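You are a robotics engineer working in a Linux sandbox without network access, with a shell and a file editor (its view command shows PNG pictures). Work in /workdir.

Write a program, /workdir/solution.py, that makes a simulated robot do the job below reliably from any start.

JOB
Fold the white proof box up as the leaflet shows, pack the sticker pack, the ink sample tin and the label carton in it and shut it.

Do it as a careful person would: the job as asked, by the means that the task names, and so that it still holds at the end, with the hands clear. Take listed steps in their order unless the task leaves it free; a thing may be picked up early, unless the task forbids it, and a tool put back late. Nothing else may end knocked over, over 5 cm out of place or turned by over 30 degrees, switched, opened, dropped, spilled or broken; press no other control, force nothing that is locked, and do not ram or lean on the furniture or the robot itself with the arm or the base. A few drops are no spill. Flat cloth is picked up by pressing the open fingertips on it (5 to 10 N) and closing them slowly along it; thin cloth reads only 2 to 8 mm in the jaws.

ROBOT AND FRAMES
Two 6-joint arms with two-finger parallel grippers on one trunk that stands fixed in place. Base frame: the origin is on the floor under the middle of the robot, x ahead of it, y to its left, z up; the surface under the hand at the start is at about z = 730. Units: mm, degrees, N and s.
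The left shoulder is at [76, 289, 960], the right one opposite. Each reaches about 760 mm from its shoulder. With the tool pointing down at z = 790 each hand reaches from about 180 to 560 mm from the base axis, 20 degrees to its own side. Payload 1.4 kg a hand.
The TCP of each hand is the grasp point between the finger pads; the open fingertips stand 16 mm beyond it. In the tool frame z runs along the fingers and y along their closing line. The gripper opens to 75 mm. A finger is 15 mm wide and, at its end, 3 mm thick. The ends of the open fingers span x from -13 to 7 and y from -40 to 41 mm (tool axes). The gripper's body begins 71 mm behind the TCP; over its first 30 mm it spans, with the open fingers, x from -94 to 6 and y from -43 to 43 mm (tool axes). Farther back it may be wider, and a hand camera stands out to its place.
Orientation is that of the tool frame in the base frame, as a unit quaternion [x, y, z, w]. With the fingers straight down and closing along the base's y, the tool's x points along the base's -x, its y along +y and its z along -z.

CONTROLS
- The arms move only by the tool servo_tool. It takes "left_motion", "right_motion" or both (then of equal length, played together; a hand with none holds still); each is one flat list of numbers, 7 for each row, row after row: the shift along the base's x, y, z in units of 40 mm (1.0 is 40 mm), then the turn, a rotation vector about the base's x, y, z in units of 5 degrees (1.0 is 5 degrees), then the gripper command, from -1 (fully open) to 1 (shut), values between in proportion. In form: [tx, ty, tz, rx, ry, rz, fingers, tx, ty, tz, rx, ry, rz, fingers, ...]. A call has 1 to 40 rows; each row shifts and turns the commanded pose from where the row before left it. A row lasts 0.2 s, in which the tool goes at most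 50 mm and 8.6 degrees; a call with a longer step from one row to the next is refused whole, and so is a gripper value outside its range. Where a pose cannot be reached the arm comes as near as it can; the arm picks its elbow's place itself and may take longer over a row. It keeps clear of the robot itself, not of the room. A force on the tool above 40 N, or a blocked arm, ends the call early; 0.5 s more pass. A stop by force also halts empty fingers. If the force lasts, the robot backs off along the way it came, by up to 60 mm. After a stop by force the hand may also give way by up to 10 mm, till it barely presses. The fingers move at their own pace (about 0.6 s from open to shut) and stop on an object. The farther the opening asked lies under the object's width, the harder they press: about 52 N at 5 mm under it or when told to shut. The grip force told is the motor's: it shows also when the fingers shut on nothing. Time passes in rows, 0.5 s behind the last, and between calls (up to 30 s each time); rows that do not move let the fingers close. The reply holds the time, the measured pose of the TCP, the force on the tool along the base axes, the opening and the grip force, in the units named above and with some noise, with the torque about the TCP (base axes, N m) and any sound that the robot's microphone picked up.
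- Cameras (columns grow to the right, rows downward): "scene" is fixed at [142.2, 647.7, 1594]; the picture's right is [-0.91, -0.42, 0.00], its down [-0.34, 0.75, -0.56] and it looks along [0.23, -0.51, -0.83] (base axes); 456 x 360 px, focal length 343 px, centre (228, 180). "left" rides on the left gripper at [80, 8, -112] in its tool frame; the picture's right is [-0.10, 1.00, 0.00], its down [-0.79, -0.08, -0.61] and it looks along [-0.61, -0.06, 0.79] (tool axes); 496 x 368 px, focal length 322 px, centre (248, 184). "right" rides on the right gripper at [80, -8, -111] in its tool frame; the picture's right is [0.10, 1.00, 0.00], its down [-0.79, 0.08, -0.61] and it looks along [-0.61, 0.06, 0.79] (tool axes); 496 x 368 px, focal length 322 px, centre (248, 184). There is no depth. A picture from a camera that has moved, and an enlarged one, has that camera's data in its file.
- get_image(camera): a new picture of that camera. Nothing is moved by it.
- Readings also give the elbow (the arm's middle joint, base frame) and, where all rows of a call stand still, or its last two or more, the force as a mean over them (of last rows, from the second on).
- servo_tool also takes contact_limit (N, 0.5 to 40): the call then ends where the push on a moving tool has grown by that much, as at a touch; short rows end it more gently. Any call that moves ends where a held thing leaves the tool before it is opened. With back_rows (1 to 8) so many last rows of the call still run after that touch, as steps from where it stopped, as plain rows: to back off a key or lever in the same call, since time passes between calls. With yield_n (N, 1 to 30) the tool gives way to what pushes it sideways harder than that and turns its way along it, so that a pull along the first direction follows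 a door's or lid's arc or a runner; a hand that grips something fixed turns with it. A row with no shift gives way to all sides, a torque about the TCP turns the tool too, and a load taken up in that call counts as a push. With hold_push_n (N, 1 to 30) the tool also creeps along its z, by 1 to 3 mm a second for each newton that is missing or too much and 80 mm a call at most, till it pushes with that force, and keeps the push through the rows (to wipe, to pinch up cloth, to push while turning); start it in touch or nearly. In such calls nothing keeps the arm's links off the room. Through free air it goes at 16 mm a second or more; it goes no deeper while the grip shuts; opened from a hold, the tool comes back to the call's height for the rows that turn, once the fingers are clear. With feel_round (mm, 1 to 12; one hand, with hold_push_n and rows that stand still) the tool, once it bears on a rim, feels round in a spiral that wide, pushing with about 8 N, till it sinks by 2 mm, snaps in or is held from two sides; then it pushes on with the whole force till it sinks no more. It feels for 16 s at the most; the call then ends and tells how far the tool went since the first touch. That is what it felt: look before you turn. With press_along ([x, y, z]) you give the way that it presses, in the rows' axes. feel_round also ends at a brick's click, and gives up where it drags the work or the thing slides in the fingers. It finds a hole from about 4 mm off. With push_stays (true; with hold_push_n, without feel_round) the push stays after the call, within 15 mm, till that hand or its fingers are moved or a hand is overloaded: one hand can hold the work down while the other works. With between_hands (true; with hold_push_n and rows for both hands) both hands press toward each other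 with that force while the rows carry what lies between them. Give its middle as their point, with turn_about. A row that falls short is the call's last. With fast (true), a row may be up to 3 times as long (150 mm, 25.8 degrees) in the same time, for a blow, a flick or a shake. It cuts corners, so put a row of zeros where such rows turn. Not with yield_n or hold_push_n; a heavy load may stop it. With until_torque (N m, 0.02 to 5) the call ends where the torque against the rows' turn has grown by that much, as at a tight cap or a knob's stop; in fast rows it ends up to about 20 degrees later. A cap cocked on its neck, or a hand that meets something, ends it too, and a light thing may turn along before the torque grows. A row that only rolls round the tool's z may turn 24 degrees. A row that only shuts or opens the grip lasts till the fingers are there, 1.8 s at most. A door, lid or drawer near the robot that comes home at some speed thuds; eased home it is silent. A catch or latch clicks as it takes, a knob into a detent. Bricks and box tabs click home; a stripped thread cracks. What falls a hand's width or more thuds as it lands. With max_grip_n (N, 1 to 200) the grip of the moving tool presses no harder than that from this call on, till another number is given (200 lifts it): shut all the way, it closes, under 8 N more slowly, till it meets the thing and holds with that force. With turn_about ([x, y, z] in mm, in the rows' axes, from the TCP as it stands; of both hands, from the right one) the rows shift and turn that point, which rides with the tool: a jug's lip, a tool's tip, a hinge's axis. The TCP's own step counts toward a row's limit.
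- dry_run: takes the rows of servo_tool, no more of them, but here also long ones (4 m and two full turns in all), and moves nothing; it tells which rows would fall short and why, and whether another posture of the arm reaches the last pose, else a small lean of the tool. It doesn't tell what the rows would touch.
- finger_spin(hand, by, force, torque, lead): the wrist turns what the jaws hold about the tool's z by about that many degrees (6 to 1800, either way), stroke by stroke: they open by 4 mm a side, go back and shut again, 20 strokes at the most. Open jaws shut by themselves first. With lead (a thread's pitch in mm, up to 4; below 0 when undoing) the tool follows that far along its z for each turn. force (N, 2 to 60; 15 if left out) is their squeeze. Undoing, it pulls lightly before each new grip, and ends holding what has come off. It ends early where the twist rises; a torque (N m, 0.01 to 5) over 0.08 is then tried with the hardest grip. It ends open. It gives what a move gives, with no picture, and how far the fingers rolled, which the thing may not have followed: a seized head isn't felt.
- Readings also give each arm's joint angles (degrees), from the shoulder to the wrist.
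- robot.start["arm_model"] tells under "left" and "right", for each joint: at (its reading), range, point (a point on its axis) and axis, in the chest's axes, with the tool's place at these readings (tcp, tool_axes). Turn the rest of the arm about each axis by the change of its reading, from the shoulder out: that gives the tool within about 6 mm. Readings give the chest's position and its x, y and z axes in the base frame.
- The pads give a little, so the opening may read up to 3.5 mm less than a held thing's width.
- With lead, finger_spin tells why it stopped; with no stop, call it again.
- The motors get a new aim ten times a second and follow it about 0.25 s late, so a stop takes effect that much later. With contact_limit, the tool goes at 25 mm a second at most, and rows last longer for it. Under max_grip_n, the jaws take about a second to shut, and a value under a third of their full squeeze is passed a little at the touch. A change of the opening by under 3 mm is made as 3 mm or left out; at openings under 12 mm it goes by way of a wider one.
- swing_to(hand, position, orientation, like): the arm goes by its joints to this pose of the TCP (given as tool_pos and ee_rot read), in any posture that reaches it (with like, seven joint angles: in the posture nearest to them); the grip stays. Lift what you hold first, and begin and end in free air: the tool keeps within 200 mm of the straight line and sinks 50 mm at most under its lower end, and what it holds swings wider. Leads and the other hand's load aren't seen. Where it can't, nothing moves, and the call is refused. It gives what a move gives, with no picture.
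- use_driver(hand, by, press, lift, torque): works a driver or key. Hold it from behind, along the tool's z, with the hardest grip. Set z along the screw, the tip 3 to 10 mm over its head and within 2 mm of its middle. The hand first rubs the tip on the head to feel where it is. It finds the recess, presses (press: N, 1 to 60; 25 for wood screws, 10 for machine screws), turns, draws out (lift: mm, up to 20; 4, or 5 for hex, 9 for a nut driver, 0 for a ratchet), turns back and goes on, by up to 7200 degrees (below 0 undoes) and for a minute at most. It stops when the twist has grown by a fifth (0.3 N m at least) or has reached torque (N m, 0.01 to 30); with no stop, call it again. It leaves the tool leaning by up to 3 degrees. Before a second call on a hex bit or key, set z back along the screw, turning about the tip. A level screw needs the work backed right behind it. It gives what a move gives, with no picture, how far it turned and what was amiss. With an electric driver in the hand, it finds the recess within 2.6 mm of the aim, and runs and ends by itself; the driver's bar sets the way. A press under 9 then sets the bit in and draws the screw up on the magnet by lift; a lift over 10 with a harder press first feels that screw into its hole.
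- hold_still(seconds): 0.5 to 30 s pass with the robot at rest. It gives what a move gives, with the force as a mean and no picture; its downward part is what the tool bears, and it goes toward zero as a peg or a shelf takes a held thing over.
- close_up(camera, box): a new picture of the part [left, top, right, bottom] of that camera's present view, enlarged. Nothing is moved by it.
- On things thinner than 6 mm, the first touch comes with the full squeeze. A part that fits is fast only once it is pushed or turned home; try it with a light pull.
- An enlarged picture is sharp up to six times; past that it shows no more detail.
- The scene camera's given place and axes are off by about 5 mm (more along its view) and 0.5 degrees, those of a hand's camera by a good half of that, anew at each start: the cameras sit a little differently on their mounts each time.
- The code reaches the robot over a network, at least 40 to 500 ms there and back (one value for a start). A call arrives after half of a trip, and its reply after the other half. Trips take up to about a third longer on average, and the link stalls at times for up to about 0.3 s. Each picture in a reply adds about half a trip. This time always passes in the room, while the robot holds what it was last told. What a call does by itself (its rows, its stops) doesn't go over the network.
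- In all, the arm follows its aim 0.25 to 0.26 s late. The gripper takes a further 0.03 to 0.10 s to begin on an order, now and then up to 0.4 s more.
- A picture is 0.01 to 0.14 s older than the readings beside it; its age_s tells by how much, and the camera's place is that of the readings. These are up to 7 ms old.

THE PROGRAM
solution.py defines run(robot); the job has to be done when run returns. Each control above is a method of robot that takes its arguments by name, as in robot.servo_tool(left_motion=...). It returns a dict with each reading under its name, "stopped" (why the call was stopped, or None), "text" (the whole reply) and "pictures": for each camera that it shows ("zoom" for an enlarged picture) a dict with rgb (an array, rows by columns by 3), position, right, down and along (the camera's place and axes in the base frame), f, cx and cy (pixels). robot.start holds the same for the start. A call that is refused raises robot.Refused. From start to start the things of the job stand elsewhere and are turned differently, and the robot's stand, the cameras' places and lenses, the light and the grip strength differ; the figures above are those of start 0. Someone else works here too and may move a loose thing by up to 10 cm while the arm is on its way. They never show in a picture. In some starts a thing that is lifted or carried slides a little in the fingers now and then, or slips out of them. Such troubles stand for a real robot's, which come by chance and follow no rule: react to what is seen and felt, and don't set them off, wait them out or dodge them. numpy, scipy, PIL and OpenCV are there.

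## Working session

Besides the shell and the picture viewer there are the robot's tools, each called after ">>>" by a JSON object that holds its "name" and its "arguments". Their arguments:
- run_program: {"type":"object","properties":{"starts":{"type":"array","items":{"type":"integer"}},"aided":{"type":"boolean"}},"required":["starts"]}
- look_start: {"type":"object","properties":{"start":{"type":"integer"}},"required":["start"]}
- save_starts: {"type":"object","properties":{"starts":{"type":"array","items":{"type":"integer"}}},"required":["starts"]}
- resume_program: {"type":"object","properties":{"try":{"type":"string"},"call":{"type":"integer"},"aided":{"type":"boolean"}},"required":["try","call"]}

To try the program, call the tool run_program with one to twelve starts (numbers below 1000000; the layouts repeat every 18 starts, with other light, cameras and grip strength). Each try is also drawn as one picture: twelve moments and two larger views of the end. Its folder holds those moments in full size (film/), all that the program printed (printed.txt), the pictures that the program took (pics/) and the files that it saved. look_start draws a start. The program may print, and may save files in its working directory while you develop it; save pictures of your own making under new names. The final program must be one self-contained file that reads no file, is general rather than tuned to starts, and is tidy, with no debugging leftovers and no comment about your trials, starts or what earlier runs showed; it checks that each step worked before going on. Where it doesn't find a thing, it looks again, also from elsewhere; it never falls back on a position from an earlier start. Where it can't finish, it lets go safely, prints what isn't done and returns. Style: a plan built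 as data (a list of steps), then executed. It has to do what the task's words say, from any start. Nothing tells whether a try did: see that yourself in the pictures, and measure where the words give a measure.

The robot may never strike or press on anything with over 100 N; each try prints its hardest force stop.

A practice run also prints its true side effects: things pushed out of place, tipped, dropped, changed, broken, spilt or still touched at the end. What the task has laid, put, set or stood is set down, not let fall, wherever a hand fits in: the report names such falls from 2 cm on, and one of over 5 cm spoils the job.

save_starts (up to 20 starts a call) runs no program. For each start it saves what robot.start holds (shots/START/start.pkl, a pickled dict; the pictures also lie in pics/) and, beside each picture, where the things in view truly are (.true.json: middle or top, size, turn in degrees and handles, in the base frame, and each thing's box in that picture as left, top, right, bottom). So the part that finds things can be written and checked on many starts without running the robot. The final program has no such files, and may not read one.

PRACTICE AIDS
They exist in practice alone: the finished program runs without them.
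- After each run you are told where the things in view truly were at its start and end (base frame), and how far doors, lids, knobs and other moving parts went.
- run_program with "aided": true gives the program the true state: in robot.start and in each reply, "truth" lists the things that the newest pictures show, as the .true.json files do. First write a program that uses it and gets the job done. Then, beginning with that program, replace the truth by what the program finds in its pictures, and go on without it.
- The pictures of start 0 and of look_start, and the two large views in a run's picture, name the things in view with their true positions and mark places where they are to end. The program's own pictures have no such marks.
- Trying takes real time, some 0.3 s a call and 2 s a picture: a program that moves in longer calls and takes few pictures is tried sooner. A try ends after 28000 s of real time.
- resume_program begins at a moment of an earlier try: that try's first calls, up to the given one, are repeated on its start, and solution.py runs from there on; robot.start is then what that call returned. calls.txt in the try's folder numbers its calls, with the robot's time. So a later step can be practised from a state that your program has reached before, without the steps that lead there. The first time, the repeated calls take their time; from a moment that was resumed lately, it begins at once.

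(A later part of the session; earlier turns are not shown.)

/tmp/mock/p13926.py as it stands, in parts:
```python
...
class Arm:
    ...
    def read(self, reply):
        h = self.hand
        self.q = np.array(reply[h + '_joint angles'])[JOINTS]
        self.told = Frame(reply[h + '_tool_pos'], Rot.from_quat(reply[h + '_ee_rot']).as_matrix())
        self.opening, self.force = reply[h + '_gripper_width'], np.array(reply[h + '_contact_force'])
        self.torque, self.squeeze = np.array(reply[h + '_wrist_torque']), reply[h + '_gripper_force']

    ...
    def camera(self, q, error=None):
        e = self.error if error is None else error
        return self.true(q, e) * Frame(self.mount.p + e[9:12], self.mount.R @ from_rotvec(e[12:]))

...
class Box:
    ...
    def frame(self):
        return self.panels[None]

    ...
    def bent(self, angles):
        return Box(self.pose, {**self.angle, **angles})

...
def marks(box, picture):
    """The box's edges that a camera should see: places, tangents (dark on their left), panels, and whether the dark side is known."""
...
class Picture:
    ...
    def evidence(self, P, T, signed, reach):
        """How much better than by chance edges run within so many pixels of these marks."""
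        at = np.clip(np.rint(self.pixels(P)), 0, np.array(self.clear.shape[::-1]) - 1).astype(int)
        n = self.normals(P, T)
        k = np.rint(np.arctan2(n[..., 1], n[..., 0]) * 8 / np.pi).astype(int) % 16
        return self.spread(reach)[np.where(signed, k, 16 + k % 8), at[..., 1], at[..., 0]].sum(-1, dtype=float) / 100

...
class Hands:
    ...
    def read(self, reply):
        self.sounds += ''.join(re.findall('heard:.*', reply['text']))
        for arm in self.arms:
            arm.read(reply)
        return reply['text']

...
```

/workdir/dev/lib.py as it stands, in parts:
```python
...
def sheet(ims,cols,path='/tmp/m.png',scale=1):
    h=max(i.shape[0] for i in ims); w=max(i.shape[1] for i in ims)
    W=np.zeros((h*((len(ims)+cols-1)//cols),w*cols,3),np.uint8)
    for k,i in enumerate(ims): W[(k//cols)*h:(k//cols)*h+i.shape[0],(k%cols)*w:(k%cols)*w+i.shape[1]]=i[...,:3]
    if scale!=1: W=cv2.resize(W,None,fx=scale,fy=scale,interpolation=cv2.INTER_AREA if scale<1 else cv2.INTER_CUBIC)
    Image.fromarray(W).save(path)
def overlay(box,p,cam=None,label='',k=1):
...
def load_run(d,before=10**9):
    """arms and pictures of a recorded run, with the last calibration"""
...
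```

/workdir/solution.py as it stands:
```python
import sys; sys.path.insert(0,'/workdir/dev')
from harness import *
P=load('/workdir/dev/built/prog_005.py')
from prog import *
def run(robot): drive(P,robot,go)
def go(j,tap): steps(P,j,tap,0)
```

```bash
cd /workdir; cat src/8_lid.py src/8b_packing.py; cat dev/harness.py dev/x_all.py build.py
```

```text
# ---------------------------------------------------------------- the lid

LID = ['lid', 'lid flap', 'left lid wing', 'right lid wing']


def on_lid(wall, lid, a, off=0):
    """How far back and how high a spot of the lid's outside is, a given way from its crease."""
    spot = 86.5 + MID * 1j + 49.9 * cis(wall) + (a - (MID + off) * 1j) * cis(wall + lid * (a > 0))
    return spot.real, spot.imag


def on_flap(lid, flap, off=0):
    """The same for a spot near the end of the flap's outside, with the back wall upright."""
    spot = complex(*on_lid(90, lid, 163.1, -MID)) + (30 - (off - 2) * 1j) * cis(90 + lid + flap)
    return spot.real, spot.imag


class Closer(Folder):
    """Raising the lid and shutting it."""

    def midline(self, yaw, lean, v, z):
        """Shut fingertips at a place over the box's middle line, the hand leaning toward the back."""
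        return self.box.frame() * placed(turn(X, -lean) @ turn(Z, yaw) @ fingers(), vec(0, v, z))

    @action
    def hold_floor(self, arm):
        how = yield Reach(arm, product((90, 270), (-20, -25)), lambda *how: [self.midline(*how, -15, z) for z in (70, 2)], lambda yaw, lean: .5 * lean)
        self.travel(arm, self.midline(*how, -15, 20), 0, tolerance=3)
        self.move(arm, Way(self.midline(*how, -15, 4), speed=10), Way(self.midline(*how, -15, 2), push=[(tip(), -22 * Z)]))

    @action
    def lift_lid(self, arm, top=45):
        """Lifts the lid by its flap, so that it stays high enough for a finger to get under it."""
        flap = self.box.angle['lid flap']

        def pose(flip, lean, rise, up=0):
            R = np.array([np.cross(flip * Z, -Y), flip * Z, -Y]).T @ turn(Y, lean)
            box = self.box.bent({'back wall': .55 * rise, 'lid': .55 * rise, 'lid flap': flap + 4 * (rise > 5)})
            return box.panel('lid flap') * placed(R, vec(0, 309.5 + up, MID))
        how = yield Reach(arm, product((1, -1), (0, -15, 15)), lambda *how: [pose(*how, 0, 40), *(pose(*how, a) for a in (0, top / 2, top))],
                          lambda flip, lean: .3 * abs(lean))
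        self.travel(arm, pose(*how, 0, 40), 30, tolerance=2)
        self.move(arm, Way(pose(*how, 0), speed=15), Way(None, 0, rows=5), max_grip_n=16)
        self.move(arm, *[Way(pose(*how, a), rows=1) for a in np.linspace(0, top, 14)])
        self.wait(10)
        self.move(arm, *[Way(pose(*how, a), rows=1) for a in np.linspace(top, .6 * top, 4)], Way(None, 36, rows=4), Way(pose(*how, .5 * top, 45)))

    def behind(self, wall, lid):
        """Where the fingertips come down behind the lid."""
        return self.midline(90, 35, on_lid(wall, lid, 163)[0] + 24, 24)

    @action
    def swing_lid(self, arm):
        """Pushes the lid up from under its far end."""
        wall, lid = self.box.angle['back wall'], self.box.angle['lid']
        path = [on_lid(wall, lid, 146, 14), *(on_lid(.9 * a, 1.1 * a, 146) for a in np.linspace((wall + lid) / 2 + 2, 55, 10))]
        lean, = yield Reach(arm, product((35, 40, 45)), lambda lean: [self.behind(wall, lid), *(self.midline(90, lean, *p) for p in path[::2])],
                            lambda lean: .2 * abs(lean - 40), LID)
        self.travel(arm, self.behind(wall, lid), 0, tolerance=3)
        self.move(arm, *[Way(self.midline(90, lean, *p), speed=20) for p in path])
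        self.wait(10)
        self.move(arm, *[Way(self.midline(90, lean, *p), speed=20) for p in path[:3:-1]], Way(self.behind(14, 22)))

    @action
    def stand_back_wall(self, arm):
        """Pushes the back wall upright from behind, near the lid's crease."""
        wall, lid = self.box.angle['back wall'], self.box.angle['lid']

        def pose(lean, angle, a, off=0):
            return self.midline(90, lean - .2 * (angle - 25), *on_lid(angle, lid, a, off))

        def poses(lean):
            return [self.behind(wall, lid), pose(lean, wall, 80, 40), pose(lean, wall, 6), pose(lean, 90, -6)]
        lean, = yield Reach(arm, product(range(45, 66, 5)), poses, lambda lean: -3 * lean, LID)
        self.travel(arm, self.behind(wall, lid), 0, tolerance=5)
        self.move(arm, Way(pose(lean, wall, 80, 40)), Way(pose(lean, wall, 30, 14)), Way(pose(lean, wall, 6, 2), speed=10))
        for angle in np.linspace(wall, 90, 7)[1:]:
            self.track(arm, pose(lean, angle, 6 - .2 * (angle - wall)))
        self.wait(12)
        arm.extra[:] = 0
        self.move(arm, Way(pose(lean, 50, 0, 25)), Way(self.behind(25, 30)))

    @action
    def hold_front(self, arm):
        """A fingertip on the front wall's top keeps the box from sliding."""
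        path = [(-80, 90), (-80, 53), on_flap(58, 62, 22), on_flap(79, 102)]
        self.front = yield Reach(arm, product((90, 270), (-55, -50)), lambda *how: [self.midline(*how, *p) for p in path], lambda yaw, lean: .2 * lean)
        self.travel(arm, self.midline(*self.front, -80, 64), 0, tolerance=1.5)
        T = self.midline(*self.front, -80, 55)
        self.move(arm, Way(T, speed=8), Way(T, push=[(tip(), -12 * Z)]))

    @action
    def close_lid(self, arm, other):
        """One fingertip brings the lid down from near its crease; the other hand steers the flap in behind the front wall."""
        wall, lid, back = self.box.angle['back wall'], self.box.angle['lid'], self.box.frame().R[:, 1]

        def pose(lean, wall, lid, off=0):
            return self.midline(90, lean - .3 * (wall + lid - 70), *on_lid(wall, lid, 24, off))
        path = [*np.linspace((wall, lid), (91, min(lid + 22, 56)), 4), (91, 62)]
        lean, = yield Reach(arm, product((45, 50, 55)), lambda lean: [pose(lean, wall, lid, 40), *(pose(lean, *p) for p in path[::2]), pose(lean, 90, 80)],
                            lambda lean: .2 * abs(lean - 50), LID)
        ahead = 1

        def both(lid, down, *spot):
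            """The fingertip on the lid is held in its place by pushing forward more or less."""
            nonlocal ahead
            A, B = pose(lean, 90, lid), self.midline(*self.front, *spot)
            for _ in range(4):
                self.play((arm, [Way(A, push=[(tip(), -down * Z - ahead * back)], speed=8)]), (other, [Way(B, speed=8)]))
                behind = (arm.true()(tip()) - A(tip())) @ back
                if abs(behind) < 2 and other.miss(B) < 2:
                    break
                ahead = np.clip(ahead + .3 * behind, -2, 10)
                other.insist()
        self.travel(arm, pose(lean, wall, lid, 60), 0, tolerance=3)
        self.move(arm, Way(pose(lean, wall, lid, 8)))
        for w, a in path[1:]:
            self.move(arm, Way(pose(lean, w, a), push=[(tip(), -min(2, (w - wall) / 20) * back - 5 * max(0, -cos(w + a)) * Z)], rows=5))
        self.wait(5)
        self.move(other, Way(self.midline(*self.front, -80, 55), rows=3), Way(self.midline(*self.front, -80, 62)))
        both(63, 3, -130, 66)
        self.box = self.box.bent({'back wall': 90, 'lid': 60})
        self.look(other, 'lid', 'lid flap', at=(0, -60, 70))
        lid, flap = self.box.angle['lid'], self.box.angle['lid flap']
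        self.travel(other, self.midline(*self.front, *on_flap(lid, flap, 30)), 0, tolerance=3)
        both(63, 3, *on_flap(lid, flap, 6))
        lid = min(lid + 3, 70)
        for lid, flap, down in (*((lid, f, 3) for f in np.arange(flap + 10, 90, 20)), (lid, 95, 5), (lid + 2, 108, 8), (75, 106, 10), (79, 102, 12)):
            both(lid, down, *on_flap(lid, flap))
        other.extra[:], ahead = 0, 3
        both(80, 14, -105, 70)
        self.box = self.box.bent({'lid': 92, 'lid flap': 86})

    @action
    def press_lid(self, arm):
        how = yield Reach(arm, product((0, 90, 180, 270), (-10, -20, -30, -40)), lambda *how: [self.midline(*how, -55, z) for z in (110, 53)],
                          lambda yaw, lean: .2 * abs(lean), LID)
        T = self.midline(*how, -55, 53)
        self.travel(arm, T.shifted(40 * Z), 0, tolerance=3)
        self.move(arm, Way(T, speed=8), Way(T, push=[(tip(), -5 * Z)]))
        self.wait(8)
        self.let_go(arm)
# ---------------------------------------------------------------- packing

def grasp(place, turned, lean, tilt):
    """The tool frame that takes an item across its width."""
    x, y, z, yaw = place
    height = 3 + corner_drop(lean) + 10 * cos(lean) + 26 * abs(sin(tilt))
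    return planar(x, y, yaw, z) * placed(turn(Z, 90 + turned) @ fingers(tilt, lean), height * Z, tip() - 10 * Z)


class Packer(Closer):
    """Finding the items and laying them in the box."""

    def inside(self, place):
        return np.abs(self.box.frame().inv()(place[:3])[:2]).max() < 72

    def spot_item(self, name, picture, most=2.5):
        """Notes where an item is, if this picture shows it well enough."""
        place, miss = find_item(name, picture, self.items[name][2])
        if place is not None:
            on_board = cv2.pointPolygonTest(np.float32(self.board[:, :2]), tuple(map(float, place[:2])), False) > 0
            place, miss = find_item(name, picture, BOARD_FLOOR if on_board else TABLE + 3 * self.inside(place))
        if miss < most:
            self.items[name] = place
            self.list_things()
        return miss < most

    def seek_item(self, name):
        """Looks for an item where it was, then in the box and over the table."""
        x, y = self.items[name][:2]
        for spot, distance in (((x, y), 280), ((x, y), 420), (self.box.pose[:2], 350), *((spot, 400) for spot in BESIDE)):
            with suppress(OutOfReach):
                if self.spot_item(name, self.peer(self.right, vec(*spot, TABLE), distance), 3.5):
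                    return
        raise Trouble(f'the {name} is not to be seen')

    @action
    def transfer(self, arm, name):
        """Takes an item and sets it down in the box; gives up where it is not where it was seen or is not held."""
        item, seen = ITEMS[name], self.items[name]
        wide, B = item.width + 16, self.box.frame()

        def grips(turned, lean, tilt, laid):
            goal = (*B((*item.spot, 3)), self.box.pose[2] + laid - turned)
            return grasp(self.items[name], turned, lean, tilt), grasp(goal, turned, lean, tilt)

        def poses(*how):
            take, put = grips(*how)
            return [take.shifted(60 * Z), take, put.shifted(66 * Z), put]
        turns = (0, 180) if item.width < item.length else range(0, 360, 30)
        how = yield Reach(arm, product(turns, range(-40, 41, 10), (0, -8, 8), (0, 180)), poses, lambda turned, lean, tilt, laid: .15 * abs(lean) + abs(tilt))
        self.travel(arm, grips(*how)[0].shifted(60 * Z), OPEN, tolerance=3)
        self.wait(.5)
        if not self.spot_item(name, self.shoot(arm)) or np.linalg.norm(self.items[name][:2] - seen[:2]) > 20:
            return
        self.items[name][3] = seen[3] + wrap(2 * (self.items[name][3] - seen[3])) / 2 * (item.width < item.length)
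        take, put = grips(*how)
        self.track(arm, take.shifted(36 * Z), wide, 1.2, max_grip_n=item.grip)
        self.move(arm, Way(take, speed=8), Way(take, rows=2))
        if arm.miss(take) < 6:
            self.move(arm, Way(None, 0, rows=10))
        if abs(arm.opening - item.width) < 7 and self.move(arm, Way(take.shifted(25 * Z), speed=8)):
            self.travel(arm, put.shifted(62 * Z), tolerance=1.5)
            self.move(arm, Way(put.shifted(5 * Z), speed=10), Way(put, speed=3), Way(put, push=[(tip(), -1.5 * Z)], rows=4))
            self.items[name] = np.r_[B((*item.spot, 3)), self.box.pose[2]]
        T = arm.true(arm.goal)
        self.move(arm, Way(T, wide - 2, rows=4), Way(T.shifted(70 * Z), speed=12))

    @action
    def draw_near(self, arm, name):
        """Presses on an item with the open fingertips and draws it toward the shoulder."""
        x, y, z, yaw = self.items[name]
        toward = unit((arm.chain.points[0] - (x, y, z)) * (1, 1, 0))
        top = vec(x, y, z + ITEMS[name].height + 1) + 8 * toward

        def pose(flip, lean):
            return placed(np.array([-toward, np.cross(toward, Z), Z]).T @ turn(Z, 90) @ fingers(0, lean, flip), top + corner_drop(lean) * Z)
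        T = pose(*(yield Reach(arm, product((1, -1), range(-60, 61, 10)), lambda *how: [pose(*how).shifted(by) for by in (40 * Z, 0, 70 * toward)],
                               lambda flip, lean: .2 * abs(lean))))
        self.travel(arm, T.shifted(20 * Z), 30, tolerance=2)
        down = [(tip(), -5 * Z)]
        self.move(arm, Way(T, speed=6), Way(T, push=down), Way(T.shifted(70 * toward), push=down, speed=6), Way(T.shifted(70 * toward), push=down, rows=2))
        self.let_go(arm)
        self.items[name][:3] += 70 * toward
"""development harness: logging, truth, checkpoints.  Loaded by a stub solution.py"""
import sys,os,pickle,traceback,importlib.util,time,inspect
import numpy as np
sys.path.insert(0,'/workdir/dev')
from an import boxpose
np.set_printoptions(precision=1,suppress=True,linewidth=200)
SHORT={'left side':'LS','right side':'RS','front wall':'FW','wall top':'WT','inner wall':'IW','back wall':'BW','lid':'LID','lid flap':'FL','left lid wing':'LW','right lid wing':'RW','left front ear':'LFE','right front ear':'RFE','left back ear':'LBE','right back ear':'RBE'}
def load(path):
    spec=importlib.util.spec_from_file_location('prog',path); P=importlib.util.module_from_spec(spec); sys.modules['prog']=P; spec.loader.exec_module(P); return P
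class Tap:
    """counts calls, records pictures and truth"""
    def __init__(s,r): s.r=r; s.n=0; s.start=r.start; s.Refused=r.Refused; s.rec=[]; s.truth={}; s.fresh=set(); s.t=0; s.last=''; s.job=None; s.log=open('log.txt','w'); s.take(r.start)
    def say(s,*a,v=0): print(('    ' if v else '')+' '.join(str(x) for x in a),file=s.log,flush=True)
    def take(s,r):
        if r.get('truth'):
            s.truth.update({t['name']:t for t in r['truth']}); s.fresh={t['name'] for t in r['truth']}
    def pose(s):
        if 'white proof box' not in s.fresh: return None
        o,y=boxpose([s.truth[k] for k in s.fresh]); return np.array([o[0],o[1],y])
    def angles(s): return {k:s.truth['white proof box '+k]['now'] for k in SHORT if 'white proof box '+k in s.fresh}
    def __getattr__(s,k):
        f=getattr(s.r,k)
        def g(**a):
            s.n+=1; r=f(**a); s.t=r.get('time',s.t)
            if k in('get_image','close_up'):
                s.take(r); j=s.job
                s.rec.append(dict(n=s.n,cam=a['camera'],pic=list(r['pictures'].values())[0],truth=r.get('truth'),q={x.hand:x.q.copy() for x in j.arms},err={x.hand:x.error.copy() for x in j.arms},pose=j.box.pose.copy(),angle=dict(j.box.angle)))
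            elif k=='dry_run':
                if 'would fall short' in r['text']: s.say('dry',r['text'][:170],v=1)
            else:
                ex=[l[:170] for l in r['text'].split('\n') if l and not l.startswith(('time','left_','right_','chest','left joints allow','right joints allow','stops so','head pan'))]
                if ex: s.say('  !!',s.n,caller(),*ex)
            return r
        return g
def caller():
    out=[]; f=sys._getframe(1)
    while f:
        if f.f_globals.get('__name__') in('prog',) or f.f_code.co_name=='go':
            if f.f_code.co_name not in('play','move','run','<genexpr>','do','<listcomp>'): out.append(f.f_code.co_name)
        f=f.f_back
    return '<'.join(out[:2])
def instrument(P,tap):
    H=P.Hands; play=H.play; choose=H.choose
    def play2(j,*parts,**o):
        r=play(j,*parts,**o); B=j.box.frame().inv()
        for a,_ in parts:
            tap.say(tap.n,caller(),a.hand[0],B(a.true()(P.tip())),'miss',B.R@(a.true()(P.tip())-a.true(a.goal)(P.tip())),'w',a.opening,'F',np.round(B.R@a.force),v=1)
        return r
    def choose2(j,arm,options,poses,cost,but=()):
        options=list(options)
        try: o=choose(j,arm,options,poses,cost,but)
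        except P.Trouble:
            pts=np.r_[j.box.raised(but),j.things]; out=[]; beside=P.spheres(j.other(arm),j.other(arm).q)
            for o in options:
                M=[]
                for T in poses(*o):
                    q,m=arm.solve(T); S=P.spheres(arm,q); M.append([m,P.room(T,pts)-3,P.trunk_gap(S)/2,P.gap(S,beside)/2])
                M=np.array(M); out.append((M.min(),o,M.min(0),M.argmin(0)))
            for r in sorted(out,key=lambda r:-r[0])[:2]: tap.say('  why',caller(),np.array(r[1],float),'ik,room,trunk,other',r[2],r[3])
            raise
        if not caller().startswith('peer'): tap.last=getattr(poses,'__qualname__','').split('.')[1]+str([round(float(v)) for v in o]).replace(' ','')
        tap.say('choose',caller(),arm.hand[0],np.array(o,float),'ease %.1f'%j.ease(arm,poses(*o),np.r_[j.box.raised(but),j.things]),v=1); return o
    H.play=play2; H.choose=choose2
    route=P.Job.route
    def route2(j,needs):
        t=time.process_time(); r=route(j,needs); tap.say('  route',[n[1].__name__ for n in needs],j.box.pose,'->',r,'%.0fs'%(time.process_time()-t)); return r
    P.Job.route=route2
    if hasattr(P.Eyes,'look'):
        look=P.Eyes.look
        def look2(j,*a,**k):
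            old=dict(j.box.angle); n=len(tap.rec); r=look(j,*a,**k); tp=tap.pose(); ta=tap.angles()
            if tp is not None:
                if not hasattr(j,'gauge'): j.gauge=j.box.pose-tp
                tp=tp+j.gauge
            tap.rec[-1]['after']=(j.box.pose.copy(),dict(j.box.angle))
            tap.say(f'  {tap.last} p{n}-{len(tap.rec)-1} t{tap.t:.0f}',j.box.pose,'' if tp is None else f'e{j.box.pose-tp}','s%.2f'%r.share(),
                    *[f"{v}={j.box.angle[k]:.0f}"+(f"({ta[k]:.0f})" if k in ta else '') for k,v in SHORT.items() if abs(j.box.angle[k]-old[k])>3 or abs(j.box.angle[k]-ta.get(k,j.box.angle[k]))>4])
            return r
        P.Eyes.look=look2
def mark(tap,note=''):
    j=tap.job; pickle.dump(({k:v for k,v in vars(j).items() if k!='robot'},tap.truth),open(f'state_{tap.n}.pkl','wb')); tap.say('==',tap.n,f't{tap.t:.0f}',note)
def drive(P,robot,go,resume=None,cls='Job'):
    tap=Tap(robot); instrument(P,tap); C=getattr(P,cls)
    if resume:
        j=C.__new__(C); d,tap.truth=pickle.load(open(f'/workdir/runs/{resume[0]}/state_{resume[1]}.pkl','rb')); vars(j).update(d); j.robot=tap; tap.n=resume[1]
    else:
        j=C(tap); pickle.dump({k:v for k,v in robot.start.items()},open('start.pkl','wb'))
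    tap.job=j
    try: go(j,tap)
    except Exception: tap.say(traceback.format_exc()[-600:])
    finally: pickle.dump(tap.rec,open('rec.pkl','wb')); tap.say('end',tap.n,f't{tap.t:.0f}')
def steps(P,j,tap,first,last=99):
    for i,(what,step,*args) in list(enumerate(P.PLAN))[first:last]:
        step(j,*args)
        if i==0: tap.say('blank',j.box.pose,tap.pose(),'edge',j.edge,'pics',len(tap.rec)); j.look(j.left)
        mark(tap,f'{i} {what}')
    j.leave()
def run(robot): drive(P,robot,go)
def go(j,tap): steps(P,j,tap,0)
"""build.py            -> solution.py, self-contained
   build.py FILE       -> development stub that runs FILE's go(j, tap) on a snapshot of the sources"""
import glob,sys,os
code='\n\n'.join(open(f).read() for f in sorted(glob.glob('/workdir/src/[0-9]*.py')))
if len(sys.argv)==1:
    open('/workdir/solution.py','w').write(code)
else:
    os.makedirs('/workdir/dev/built',exist_ok=True)
    path='/workdir/dev/built/prog_%03d.py'%len(glob.glob('/workdir/dev/built/prog_*.py')); open(path,'w').write(code)
    open('/workdir/solution.py','w').write(f"import sys; sys.path.insert(0,'/workdir/dev')\nfrom harness import *\nP=load('{path}')\nfrom prog import *\n"+open(sys.argv[1]).read())
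```

```bash
cd /workdir; for s in 13 15; do echo "=== $s"; grep -v "^    " runs/076_start$s/log.txt | cut -c1-220 | tail -30; done; cat dev/lib.py | head -60
```

```text
=== 13
  ratchet[-40,-1,40] p29-29 t194 [358.8  55.5 -10.3] e[0.2 0.  0.2] s0.88 LS=72(19)
  lay[-40,1] p30-30 t224 [348.5  54.2 -12.7] e[-1.8 -2.2 -0.2] s0.97 LS=14(15)
  !! 149 ratchet<fold_up left hand out of reach, approached as far as the arm can: row 6 (row 6: the arm would meet the robot's body; short by 6.0 mm and 1.0 degrees)
  ratchet[-40,1,46] p31-31 t255 [346.9  54.7 -13. ] e[-1.  -1.3  0.1] s0.85 LS=74(33)
  lay[-40,1] p32-32 t288 [340.7  56.9 -14. ] e[-1.1 -2.   0. ] s0.86 LS=75(20)
  lay[-40,1] p33-33 t319 [335.2  58.8 -14.8] e[-1.8 -1.7 -0. ] s0.86 LS=75(18)
  lay[-40,1] p34-34 t350 [329.3  60.5 -15.8] e[-1.2 -2.1 -0.1] s0.86 LS=75(17)
  lay[-40,1] p35-35 t380 [323.7  62.5 -16.6] e[-1.4 -1.7 -0. ] s0.87 LS=75(16)
  lay[-40,1] p36-36 t410 [315.3  63.7 -18.7] e[-1.4 -2.4 -0.1] s0.85 LS=75(16)
  lay[-40,1] p37-37 t440 [309.   65.3 -19.7] e[-0.9 -2.8  0.1] s0.85 LS=76(16)
  !! 228 lay<fold_up left hand out of reach, approached as far as the arm can: row 10 (row 10: the arm would meet the robot's body; short by 13.0 mm and 2.0 degrees)
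  lay[-40,1] p38-38 t473 [302.1  66.9 -21.3] e[-0.8 -2.4  0.1] s0.87 LS=75(16)
  !! 243 lay<fold_up left hand out of reach, approached as far as the arm can: row 8 (row 8: the arm would meet the robot's body; short by 4.0 mm and 1.0 degrees)
  lay[-20,1] p39-39 t507 [291.6  70.1 -23.6] e[-0.5 -2.6 -0. ] s0.87 LS=76(16)
  !! 258 lay<fold_up left hand out of reach, approached as far as the arm can: row 8 (row 8: the arm would meet the robot's body; short by 13.0 mm and 2.0 degrees)
  lay[-20,1] p40-40 t540 [283.7  71.5 -25.3] e[-0.4 -3.4  0. ] s0.90 LS=76(16)
  !! 273 lay<fold_up left hand out of reach, approached as far as the arm can: row 6 (row 6: the arm would meet the robot's body; short by 3.0 mm and 1.0 degrees)
  !! 276 lay<fold_up left hand out of reach, approached as far as the arm can: row 9 (row 9: the arm would meet the robot's body; short by 7.0 mm and 1.0 degrees) stopped in row 10 (left hand): the arm was blocked (hand 
  lay[-20,1] p41-41 t571 [276.9  74.2 -26.4] e[-0.4 -3.1  0.1] s0.89 LS=75(16)
  !! 286 lay<fold_up left hand out of reach, approached as far as the arm can: row 7 (row 7: the arm would meet the robot's body; short by 5.0 mm and 1.0 degrees)
  !! 289 lay<fold_up left hand out of reach, approached as far as the arm can: row 9 (row 9: the arm would meet the robot's body; short by 5.0 mm and 1.0 degrees)
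  lay[-40,1] p42-42 t604 [268.6  77.6 -28. ] e[-0.3 -3.4  0.3] s0.89 LS=76(16)
Traceback (most recent call last):
  File "/workdir/dev/harness.py", line 89, in drive
  File "solution.py", line 6, in go
  File "/workdir/dev/harness.py", line 94, in steps
  File "/workdir/dev/built/prog_005.py", line 1543, in fold_up
prog.Trouble: the left side does not stay up

end 295 t604
=== 15
  !! 142 ratchet<fold_up stopped in row 13 (left hand): the force on the tool passed its limit at 40 N (the readings are from after the stop); the commanded pose is now the measured one
  ratchet[0,1,46] p29-29 t268 [349.3 119.9 -18.3] e[-2.2 -2.3 -0.2] s0.81 LS=75(42)
  lay[0,1] p30-30 t304 [340.9 123.7 -19.7] e[-1.6 -1.7 -0.3] s0.86 LS=75(22)
  lay[0,1] p31-31 t340 [329.  125.5 -22.2] e[-2.2 -2.3 -0.2] s0.86 LS=75(21)
  lay[0,1] p32-32 t377 [319.2 127.1 -24.2] e[-1.8 -2.2 -0.3] s0.85 LS=75(20)
  !! 188 lay<fold_up left hand out of reach, approached as far as the arm can: row 10 (row 10: the arm would meet the robot's body; short by 11.0 mm and 2.0 degrees)
  lay[0,1] p33-33 t412 [317.  128.2 -24.7] e[-1.4 -2.4 -0.2] s0.84 LS=74(18)
  !! 200 lay<fold_up left hand out of reach, approached as far as the arm can: row 9 (row 9: the arm would meet the robot's body; short by 8.0 mm and 2.0 degrees)
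  lay[0,1] p34-34 t447 [310.6 130.3 -26.2] e[-1.2 -2.4 -0.1] s0.84 LS=75(18)
  !! 215 lay<fold_up left hand out of reach, approached as far as the arm can: row 9 (row 9: the arm would meet the robot's body; short by 11.0 mm and 2.0 degrees)
  lay[0,1] p35-35 t485 [300.1 131.7 -29.1] e[-0.9 -2.8 -0.1] s0.82 LS=76(18)
  !! 227 lay<fold_up left hand out of reach, approached as far as the arm can: row 7 (row 7: the arm would meet the robot's body; short by 5.0 mm and 1.0 degrees)
  lay[0,1] p36-37 t527 [296.5 133.3 -30.1] e[ 0.3 -3.2  0. ] s0.90 LS=15(18)
  route ['ratchet', 'roll', 'lay'] [296.5 133.3 -30.1] -> [360. 140. -15.] 5s
  slide[0,0] p38-38 t552 [341.3 141.1 -23.7] e[-1.6  2.   0.1] s0.97
  !! 254 ratchet<fold_up left hand out of reach, approached as far as the arm can: row 8 (row 8: the arm would meet the robot's body; short by 7.0 mm and 2.0 degrees)
  ratchet[-40,1,46] p39-39 t588 [344.  134.9 -24.7] e[-1.5 -1.8 -0.2] s0.86 LS=74(33)
  lay[0,1] p40-40 t621 [339.5 137.  -25.4] e[-1.5 -1.9 -0.2] s0.95 LS=18(20)
  !! 281 ratchet<fold_up left hand out of reach, approached as far as the arm can: row 9 (row 9: the arm would meet the robot's body; short by 5.0 mm and 1.0 degrees)
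  ratchet[-40,1,46] p41-41 t657 [338.8 136.3 -25.8] e[-1.7 -2.2 -0.2] s0.84 LS=76(39)
  lay[0,1] p42-42 t690 [335.2 138.4 -26.4] e[-2.  -2.  -0.3] s0.85 LS=75(19)
  lay[0,1] p43-43 t722 [330.7 140.3 -27.2] e[-2.1 -1.9 -0.2] s0.96 LS=16(18)
Traceback (most recent call last):
  File "/workdir/dev/harness.py", line 89, in drive
  File "solution.py", line 6, in go
  File "/workdir/dev/harness.py", line 94, in steps
  File "/workdir/dev/built/prog_005.py", line 1543, in fold_up
prog.Trouble: the left side does not stay up

end 312 t722
"""the source modules loaded into one namespace, plus drawing helpers"""
import glob,pickle,json,sys,time,os
for _f in sorted(glob.glob('/workdir/src/[0-9]*.py')): exec(compile(open(_f).read(),_f,'exec'))
from PIL import Image
np.set_printoptions(precision=1,suppress=True,linewidth=200)
def sheet(ims,cols,path='/tmp/m.png',scale=1):
    h=max(i.shape[0] for i in ims); w=max(i.shape[1] for i in ims)
    W=np.zeros((h*((len(ims)+cols-1)//cols),w*cols,3),np.uint8)
    for k,i in enumerate(ims): W[(k//cols)*h:(k//cols)*h+i.shape[0],(k%cols)*w:(k%cols)*w+i.shape[1]]=i[...,:3]
    if scale!=1: W=cv2.resize(W,None,fx=scale,fy=scale,interpolation=cv2.INTER_AREA if scale<1 else cv2.INTER_CUBIC)
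    Image.fromarray(W).save(path)
def overlay(box,p,cam=None,label='',k=1):
    old=p.camera
    if cam: p.camera=cam
    im=cv2.resize(np.ascontiguousarray(p.rgb),None,fx=k,fy=k,interpolation=cv2.INTER_CUBIC); P,T,pan,sg=marks(box,p); v=p.shows(P)
    if v.any():
        n,o,w=p.match(P[v],T[v],sg[v],2)
        for q,good in zip(p.pixels(P[v]),(w>.5)&(abs(o)<1.2)): cv2.circle(im,tuple(np.int32((q+.5)*k*16-8)),14,(0,200,0) if good else (255,0,0),-1,cv2.LINE_AA,4)
    cv2.putText(im,label,(4,im.shape[0]-8),0,.6,(255,255,0),2); p.camera=old
    return im
def true_pose(truth):
    import an; o,y=an.boxpose(truth); return vec(o[0],o[1],y)
def load_run(d,before=10**9):
    """arms and pictures of a recorded run, with the last calibration"""
    d=glob.glob(f'/workdir/runs/{d}*')[0]; s=d.split('start')[1]; rec=pickle.load(open(d+'/rec.pkl','rb'))
    st=pickle.load(open((glob.glob(d+'/start.pkl')+glob.glob(f'/workdir/runs/*_start{s}/start.pkl'))[0],'rb'))
    arms={h:Arm(st,h) for h in('left','right')}
    for h in arms: arms[h].error=rec[-1]['err'][h]
    for x in rec:
        if x['cam'] in arms and x['n']<before:
            a=arms[x['cam']]; a.q=x['q'][x['cam']]; x['p']=Picture(a,x['pic'])
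    return arms,rec,st
```

```bash
cd /workdir; cat > /tmp/a.py <<'E'
exec(open('/workdir/dev/lib.py').read())
arms,rec,st=load_run('076_start13')
ims=[]
for i in (29,31,32):
    x=rec[i]; p=x['p']; pose,ang=x['after']; b=Box(pose,ang)
    ta={t['name']:t for t in x['truth']}['white proof box left side']['now']
    ims.append(overlay(b,p,label=f'{i} fit {ang["left side"]:.0f}'))
    ims.append(overlay(b.bent({'left side':ta}),p,label=f'{i} true {ta:.0f}'))
    print(p.camera.p, b.frame().inv()(p.camera.p))
    for a in range(0,100,6):
        t=b.bent({'left side':a}); P,T,pan,sg=marks(t,p); own=CARRIES[pan,0]
        print(a, round(p.evidence(P,T,sg,3),1), round(p.evidence(P[own],T[own],sg[own],3),1), own.sum(), end=' | ')
    print()
sheet(ims,2)
E
python3 /tmp/a.py
```

```text
[ 168.5   87.9 1048.3] [-193.1   -2.3  318.3]
0 142.4 10.9 89 | 6 145.9 14.4 89 | 12 159.3 27.8 89 | 18 164.4 32.8 89 | 24 141.9 10.4 134 | 30 119.8 -11.7 136 | 36 139.9 8.4 169 | 42 141.8 11.0 169 | 48 139.8 13.0 173 | 54 122.5 3.3 177 | 60 113.6 -2.9 177 | 66 99.8 -17.3 144 | 72 188.7 57.2 110 | 78 95.8 -16.8 112 | 84 112.0 -0.5 177 | 90 113.8 -0.1 177 | 96 123.1 9.2 173 | 
[ 165.1   85.7 1045.7] [-184.1  -10.7  315.7]
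0 138.8 10.3 89 | 6 138.4 9.9 89 | 12 138.4 9.9 89 | 18 138.8 10.2 89 | 24 144.6 15.8 129 | 30 146.2 17.8 136 | 36 159.6 31.3 169 | 42 140.9 13.5 169 | 48 135.4 8.5 173 | 54 122.7 2.5 175 | 60 111.6 -7.2 177 | 66 94.4 -23.8 144 | 72 158.3 39.9 110 | 78 110.1 -6.1 110 | 84 116.0 1.5 177 | 90 114.2 -0.9 177 | 96 121.8 5.0 174 | 
[ 165.    87.6 1047.1] [-177.9  -12.7  317.1]
0 146.7 11.4 89 | 6 150.3 15.1 89 | 12 162.6 27.4 89 | 18 173.9 39.4 89 | 24 155.5 23.2 122 | 30 122.9 -8.0 136 | 36 132.2 2.8 169 | 42 132.4 3.7 169 | 48 134.8 6.8 173 | 54 125.4 2.7 175 | 60 114.2 -4.5 177 | 66 104.8 -14.5 158 | 72 132.1 11.4 110 | 78 123.7 4.4 110 | 84 120.5 1.8 177 | 90 116.4 -3.0 177 | 96 125.7 3.5 174 | 
```

View /tmp/m.png

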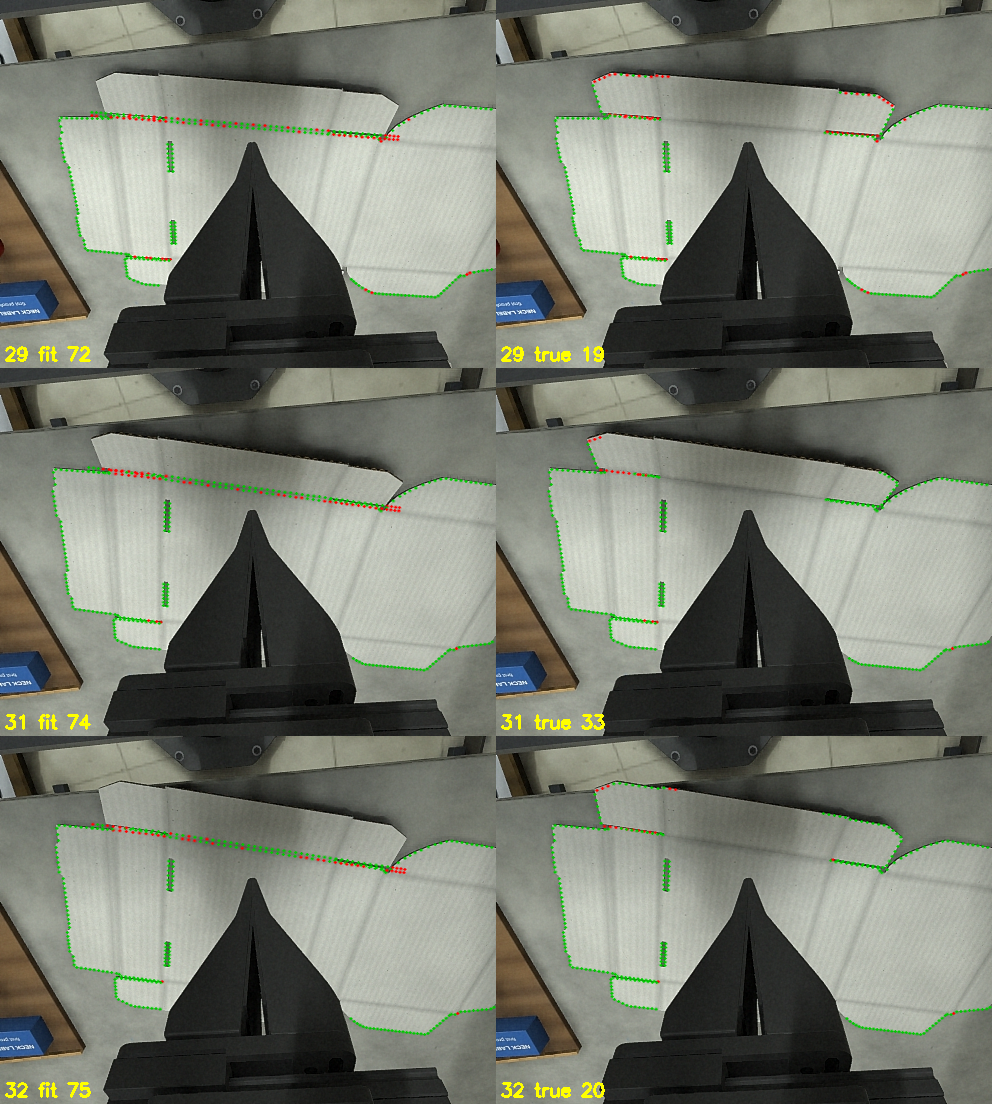

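```bash
cd /workdir; grep -A22 "^== 119" runs/076_start9/log.txt | cut -c1-200; echo; grep -A14 "^== " runs/076_start13/log.txt | cut -c1-200;  grep -B10 "p31-31" runs/076_start13/log.txt | cut -c1-200; echo; grep -B14 "p29-29" runs/076_start15/log.txt | cut -c1-200
```

```text
== 119 t153 0 find the blank and map the table
  route ['ratchet', 'roll', 'lay'] [476.9 150.  -14.8] -> [400.  160.   22.5] 4s
    choose bring<fold_up l [0. 0.] ease 12.0
    121 travel<slide l [-3.4 -0.9 23.2] miss [-3.3 -0.9  0.2] w 74.5 F [-1.  0.  2.]
    122 settle<travel l [-4.1 -0.7 18.8] miss [-4.1 -0.7 -4.2] w 74.5 F [-4.  1.  0.]
    123 settle<travel l [ 2.1 -1.  23.5] miss [ 2.2 -1.   0.5] w 74.5 F [-3.  1.  0.]
    124 slide<bring l [-75.9  -8.3   0.4] miss [ 1.1  1.7 -2.6] w 74.5 F [ 5.  2. 13.]
    125 slide<bring l [-68.4  -7.6  49.5] miss [7.5 0.7 4.1] w 74.5 F [ 0. -0. -1.]
    choose peer<look l [330.   0.  -5.   0.] ease 12.0
    127 travel<view l [-71.2  35.  161.6] miss [-1.8 -0.3 -0.1] w 0.0 F [ 1. -2.  1.]
  slide[0,0] p29-29 t174 [414.5 146.9 -13.4] e[1.7 1.1 0.4] s0.98
  route ['ratchet', 'roll', 'lay'] [414.5 146.9 -13.4] -> [400.  160.   22.5] 2s
    choose bring<fold_up l [0. 0.] ease 12.0
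    131 travel<slide l [-2.6  0.1 23.4] miss [-2.6  0.1  0.4] w 74.5 F [-1.  0.  2.]
    132 slide<bring l [-14.8  21.5   1.8] miss [ 2.5 12.1 -1.2] w 74.1 F [ 5.  1. 17.]
    133 slide<bring l [-14.7  23.9  46.3] miss [ 0.   2.4 -0.5] w 74.5 F [ 4. -0. -1.]
    choose peer<look l [330.   0.  -5.   0.] ease 12.0
    135 travel<view l [-68.7  36.3 161. ] miss [ 0.7  1.  -0.7] w 0.0 F [ 1. -1.  0.]
  slide[0,0] p30-30 t194 [413.9 146.6 -13.6] e[1.2 0.8 0.2] s0.98
  route ['ratchet', 'roll', 'lay'] [413.9 146.6 -13.6] -> [400.  160.   22.5] 2s
    choose bring<fold_up l [0. 0.] ease 12.0
    139 travel<slide l [ 3.4 -0.3 22.8] miss [ 3.5 -0.3 -0.2] w 75.0 F [ 0. -1.  1.]
    140 settle<travel l [ 0.2 -0.1 21.1] miss [ 0.2 -0.1 -1.9] w 75.0 F [0. 1. 0.]

== 119 t164 0 find the blank and map the table
    choose fold_up<go l [-40.  -1.  40.] ease 11.1
    121 travel<ratchet l [-117.1   39.2   12.1] miss [-0.9 -0.7 -0.2] w 65.6 F [ 0. -0.  2.]
  !! 122 ratchet<fold_up left hand out of reach, approached as far as the arm can: row 3 (row 3: the arm would meet the robot's body; short by 6.0 mm and 1.0 degrees)
    122 ratchet<fold_up l [-122.1   41.5   -1.5] miss [0. 0. 0.] w 65.6 F [-1.  1.  5.]
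    123 ratchet<fold_up l [-117.6   41.    -3. ] miss [-5.9  1.  -3.5] w 47.0 F [-4. -2. 18.]
    124 ratchet<fold_up l [-113.7   41.8    7.3] miss [-7.1  1.8 -2.2] w 46.7 F [-7.  1. 12.]
    125 ratchet<fold_up l [-102.1   40.8   14.2] miss [-0.9  0.8 -2.7] w 45.4 F [-6.  0. 12.]
    127 ratchet<fold_up l [-114.9   39.1   70.4] miss [ 3.4 -0.8  3.3] w 69.8 F [ 0.  1. -2.]
    choose peer<look l [330.   0.  10.   0.] ease 12.0
    129 travel<view l [-110.5   38.7   78.5] miss [ 4.4 -0.4  4.5] w 69.8 F [-1.  1. -1.]
    131 travel<view l [-127.     1.1  177.9] miss [-1.   1.2  1.6] w 0.0 F [-1.  1. -2.]
  ratchet[-40,-1,40] p29-29 t194 [358.8  55.5 -10.3] e[0.2 0.  0.2] s0.88 LS=72(19)
    choose fold_up<go l [-40.   1.] ease 6.5
    135 travel<lay l [-77.2  39.   60.5] miss [-0.6 -1.  -0.5] w 74.9 F [0. 0. 1.]
    148 settle<travel l [-115.7   39.9   23.9] miss [-0.2 -0.1 -0.6] w 63.7 F [-1.  0. -0.]
  !! 149 ratchet<fold_up left hand out of reach, approached as far as the arm can: row 6 (row 6: the arm would meet the robot's body; short by 6.0 mm and 1.0 degrees)
    149 ratchet<fold_up l [-125.    46.7   -2.6] miss [0. 0. 0.] w 63.7 F [-1. -1. 15.]
    150 ratchet<fold_up l [-118.    47.2   -3.4] miss [-7.   7.2 -4. ] w 45.4 F [-2. -1. 23.]
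    151 ratchet<fold_up l [-113.5   46.7    7.2] miss [-7.6  6.7 -2. ] w 45.1 F [-6.  2. 16.]
    152 ratchet<fold_up l [-105.7   47.    16.1] miss [-6.8  7.  -1.8] w 44.2 F [-6.  1. 14.]
    154 ratchet<fold_up l [-113.9   38.4   70.2] miss [ 4.1 -1.5  3.2] w 69.4 F [-0.  1. -2.]
    choose peer<look l [330.   0.  10.   0.] ease 12.0
    156 travel<view l [-109.5   37.2   75.8] miss [ 4.4 -1.2  1.6] w 69.4 F [-0.  0. -3.]
    158 travel<view l [-127.9    0.   175. ] miss [-2.   1.  -1.3] w 0.0 F [-1.  1. -1.]
  ratchet[-40,1,46] p31-31 t255 [346.9  54.7 -13. ] e[-1.  -1.3  0.1] s0.85 LS=74(33)

    130 travel<view l [-103.3   13.2   77.6] miss [ 7.5 -3.6  4.1] w 70.5 F [-1. -0. -1.]
    132 travel<view l [-125.6   -2.8  175.4] miss [-1.7  1.4 -1.2] w 0.0 F [-2.  1. -0.]
  ratchet[-20,1,46] p28-28 t237 [351.5 120.  -17.9] e[-2.  -2.4 -0.2] s0.90 LS=20(22)
    choose fold_up<go l [ 0.  1. 46.] ease 9.7
    136 travel<ratchet l [-114.     0.7   29.2] miss [ 0.8  0.7 -0. ] w 63.0 F [-0.  1.  2.]
  !! 137 ratchet<fold_up left hand out of reach, approached as far as the arm can: row 6 (row 6: the arm would meet the robot's body; short by 6.0 mm and 1.0 degrees)
    137 ratchet<fold_up l [-123.5    4.1   -3.3] miss [0. 0. 0.] w 63.0 F [-1. -1.  8.]
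    138 ratchet<fold_up l [-115.2    6.    -4. ] miss [-4.9  6.  -4.6] w 44.5 F [-7. -0. 22.]
    139 ratchet<fold_up l [-112.3    5.5    6.2] miss [-7.1  5.5 -2.9] w 43.2 F [-6.  0. 13.]
    140 ratchet<fold_up l [-104.9    5.5   15.3] miss [-6.5  5.5 -2.1] w 40.8 F [-6.  1. 14.]
  !! 142 ratchet<fold_up stopped in row 13 (left hand): the force on the tool passed its limit at 40 N (the readings are from after the stop); the commanded pose is now the measured one
    142 ratchet<fold_up l [-125.4    2.6    3.7] miss [0. 0. 0.] w 65.8 F [-1. -0.  1.]
    choose peer<look l [330.   0.  10.   0.] ease 12.0
    144 travel<view l [-126.4   -0.3  173.7] miss [-2.4  3.3 -2.9] w 0.0 F [-1.  1.  0.]
  ratchet[0,1,46] p29-29 t268 [349.3 119.9 -18.3] e[-2.2 -2.3 -0.2] s0.81 LS=75(42)
```

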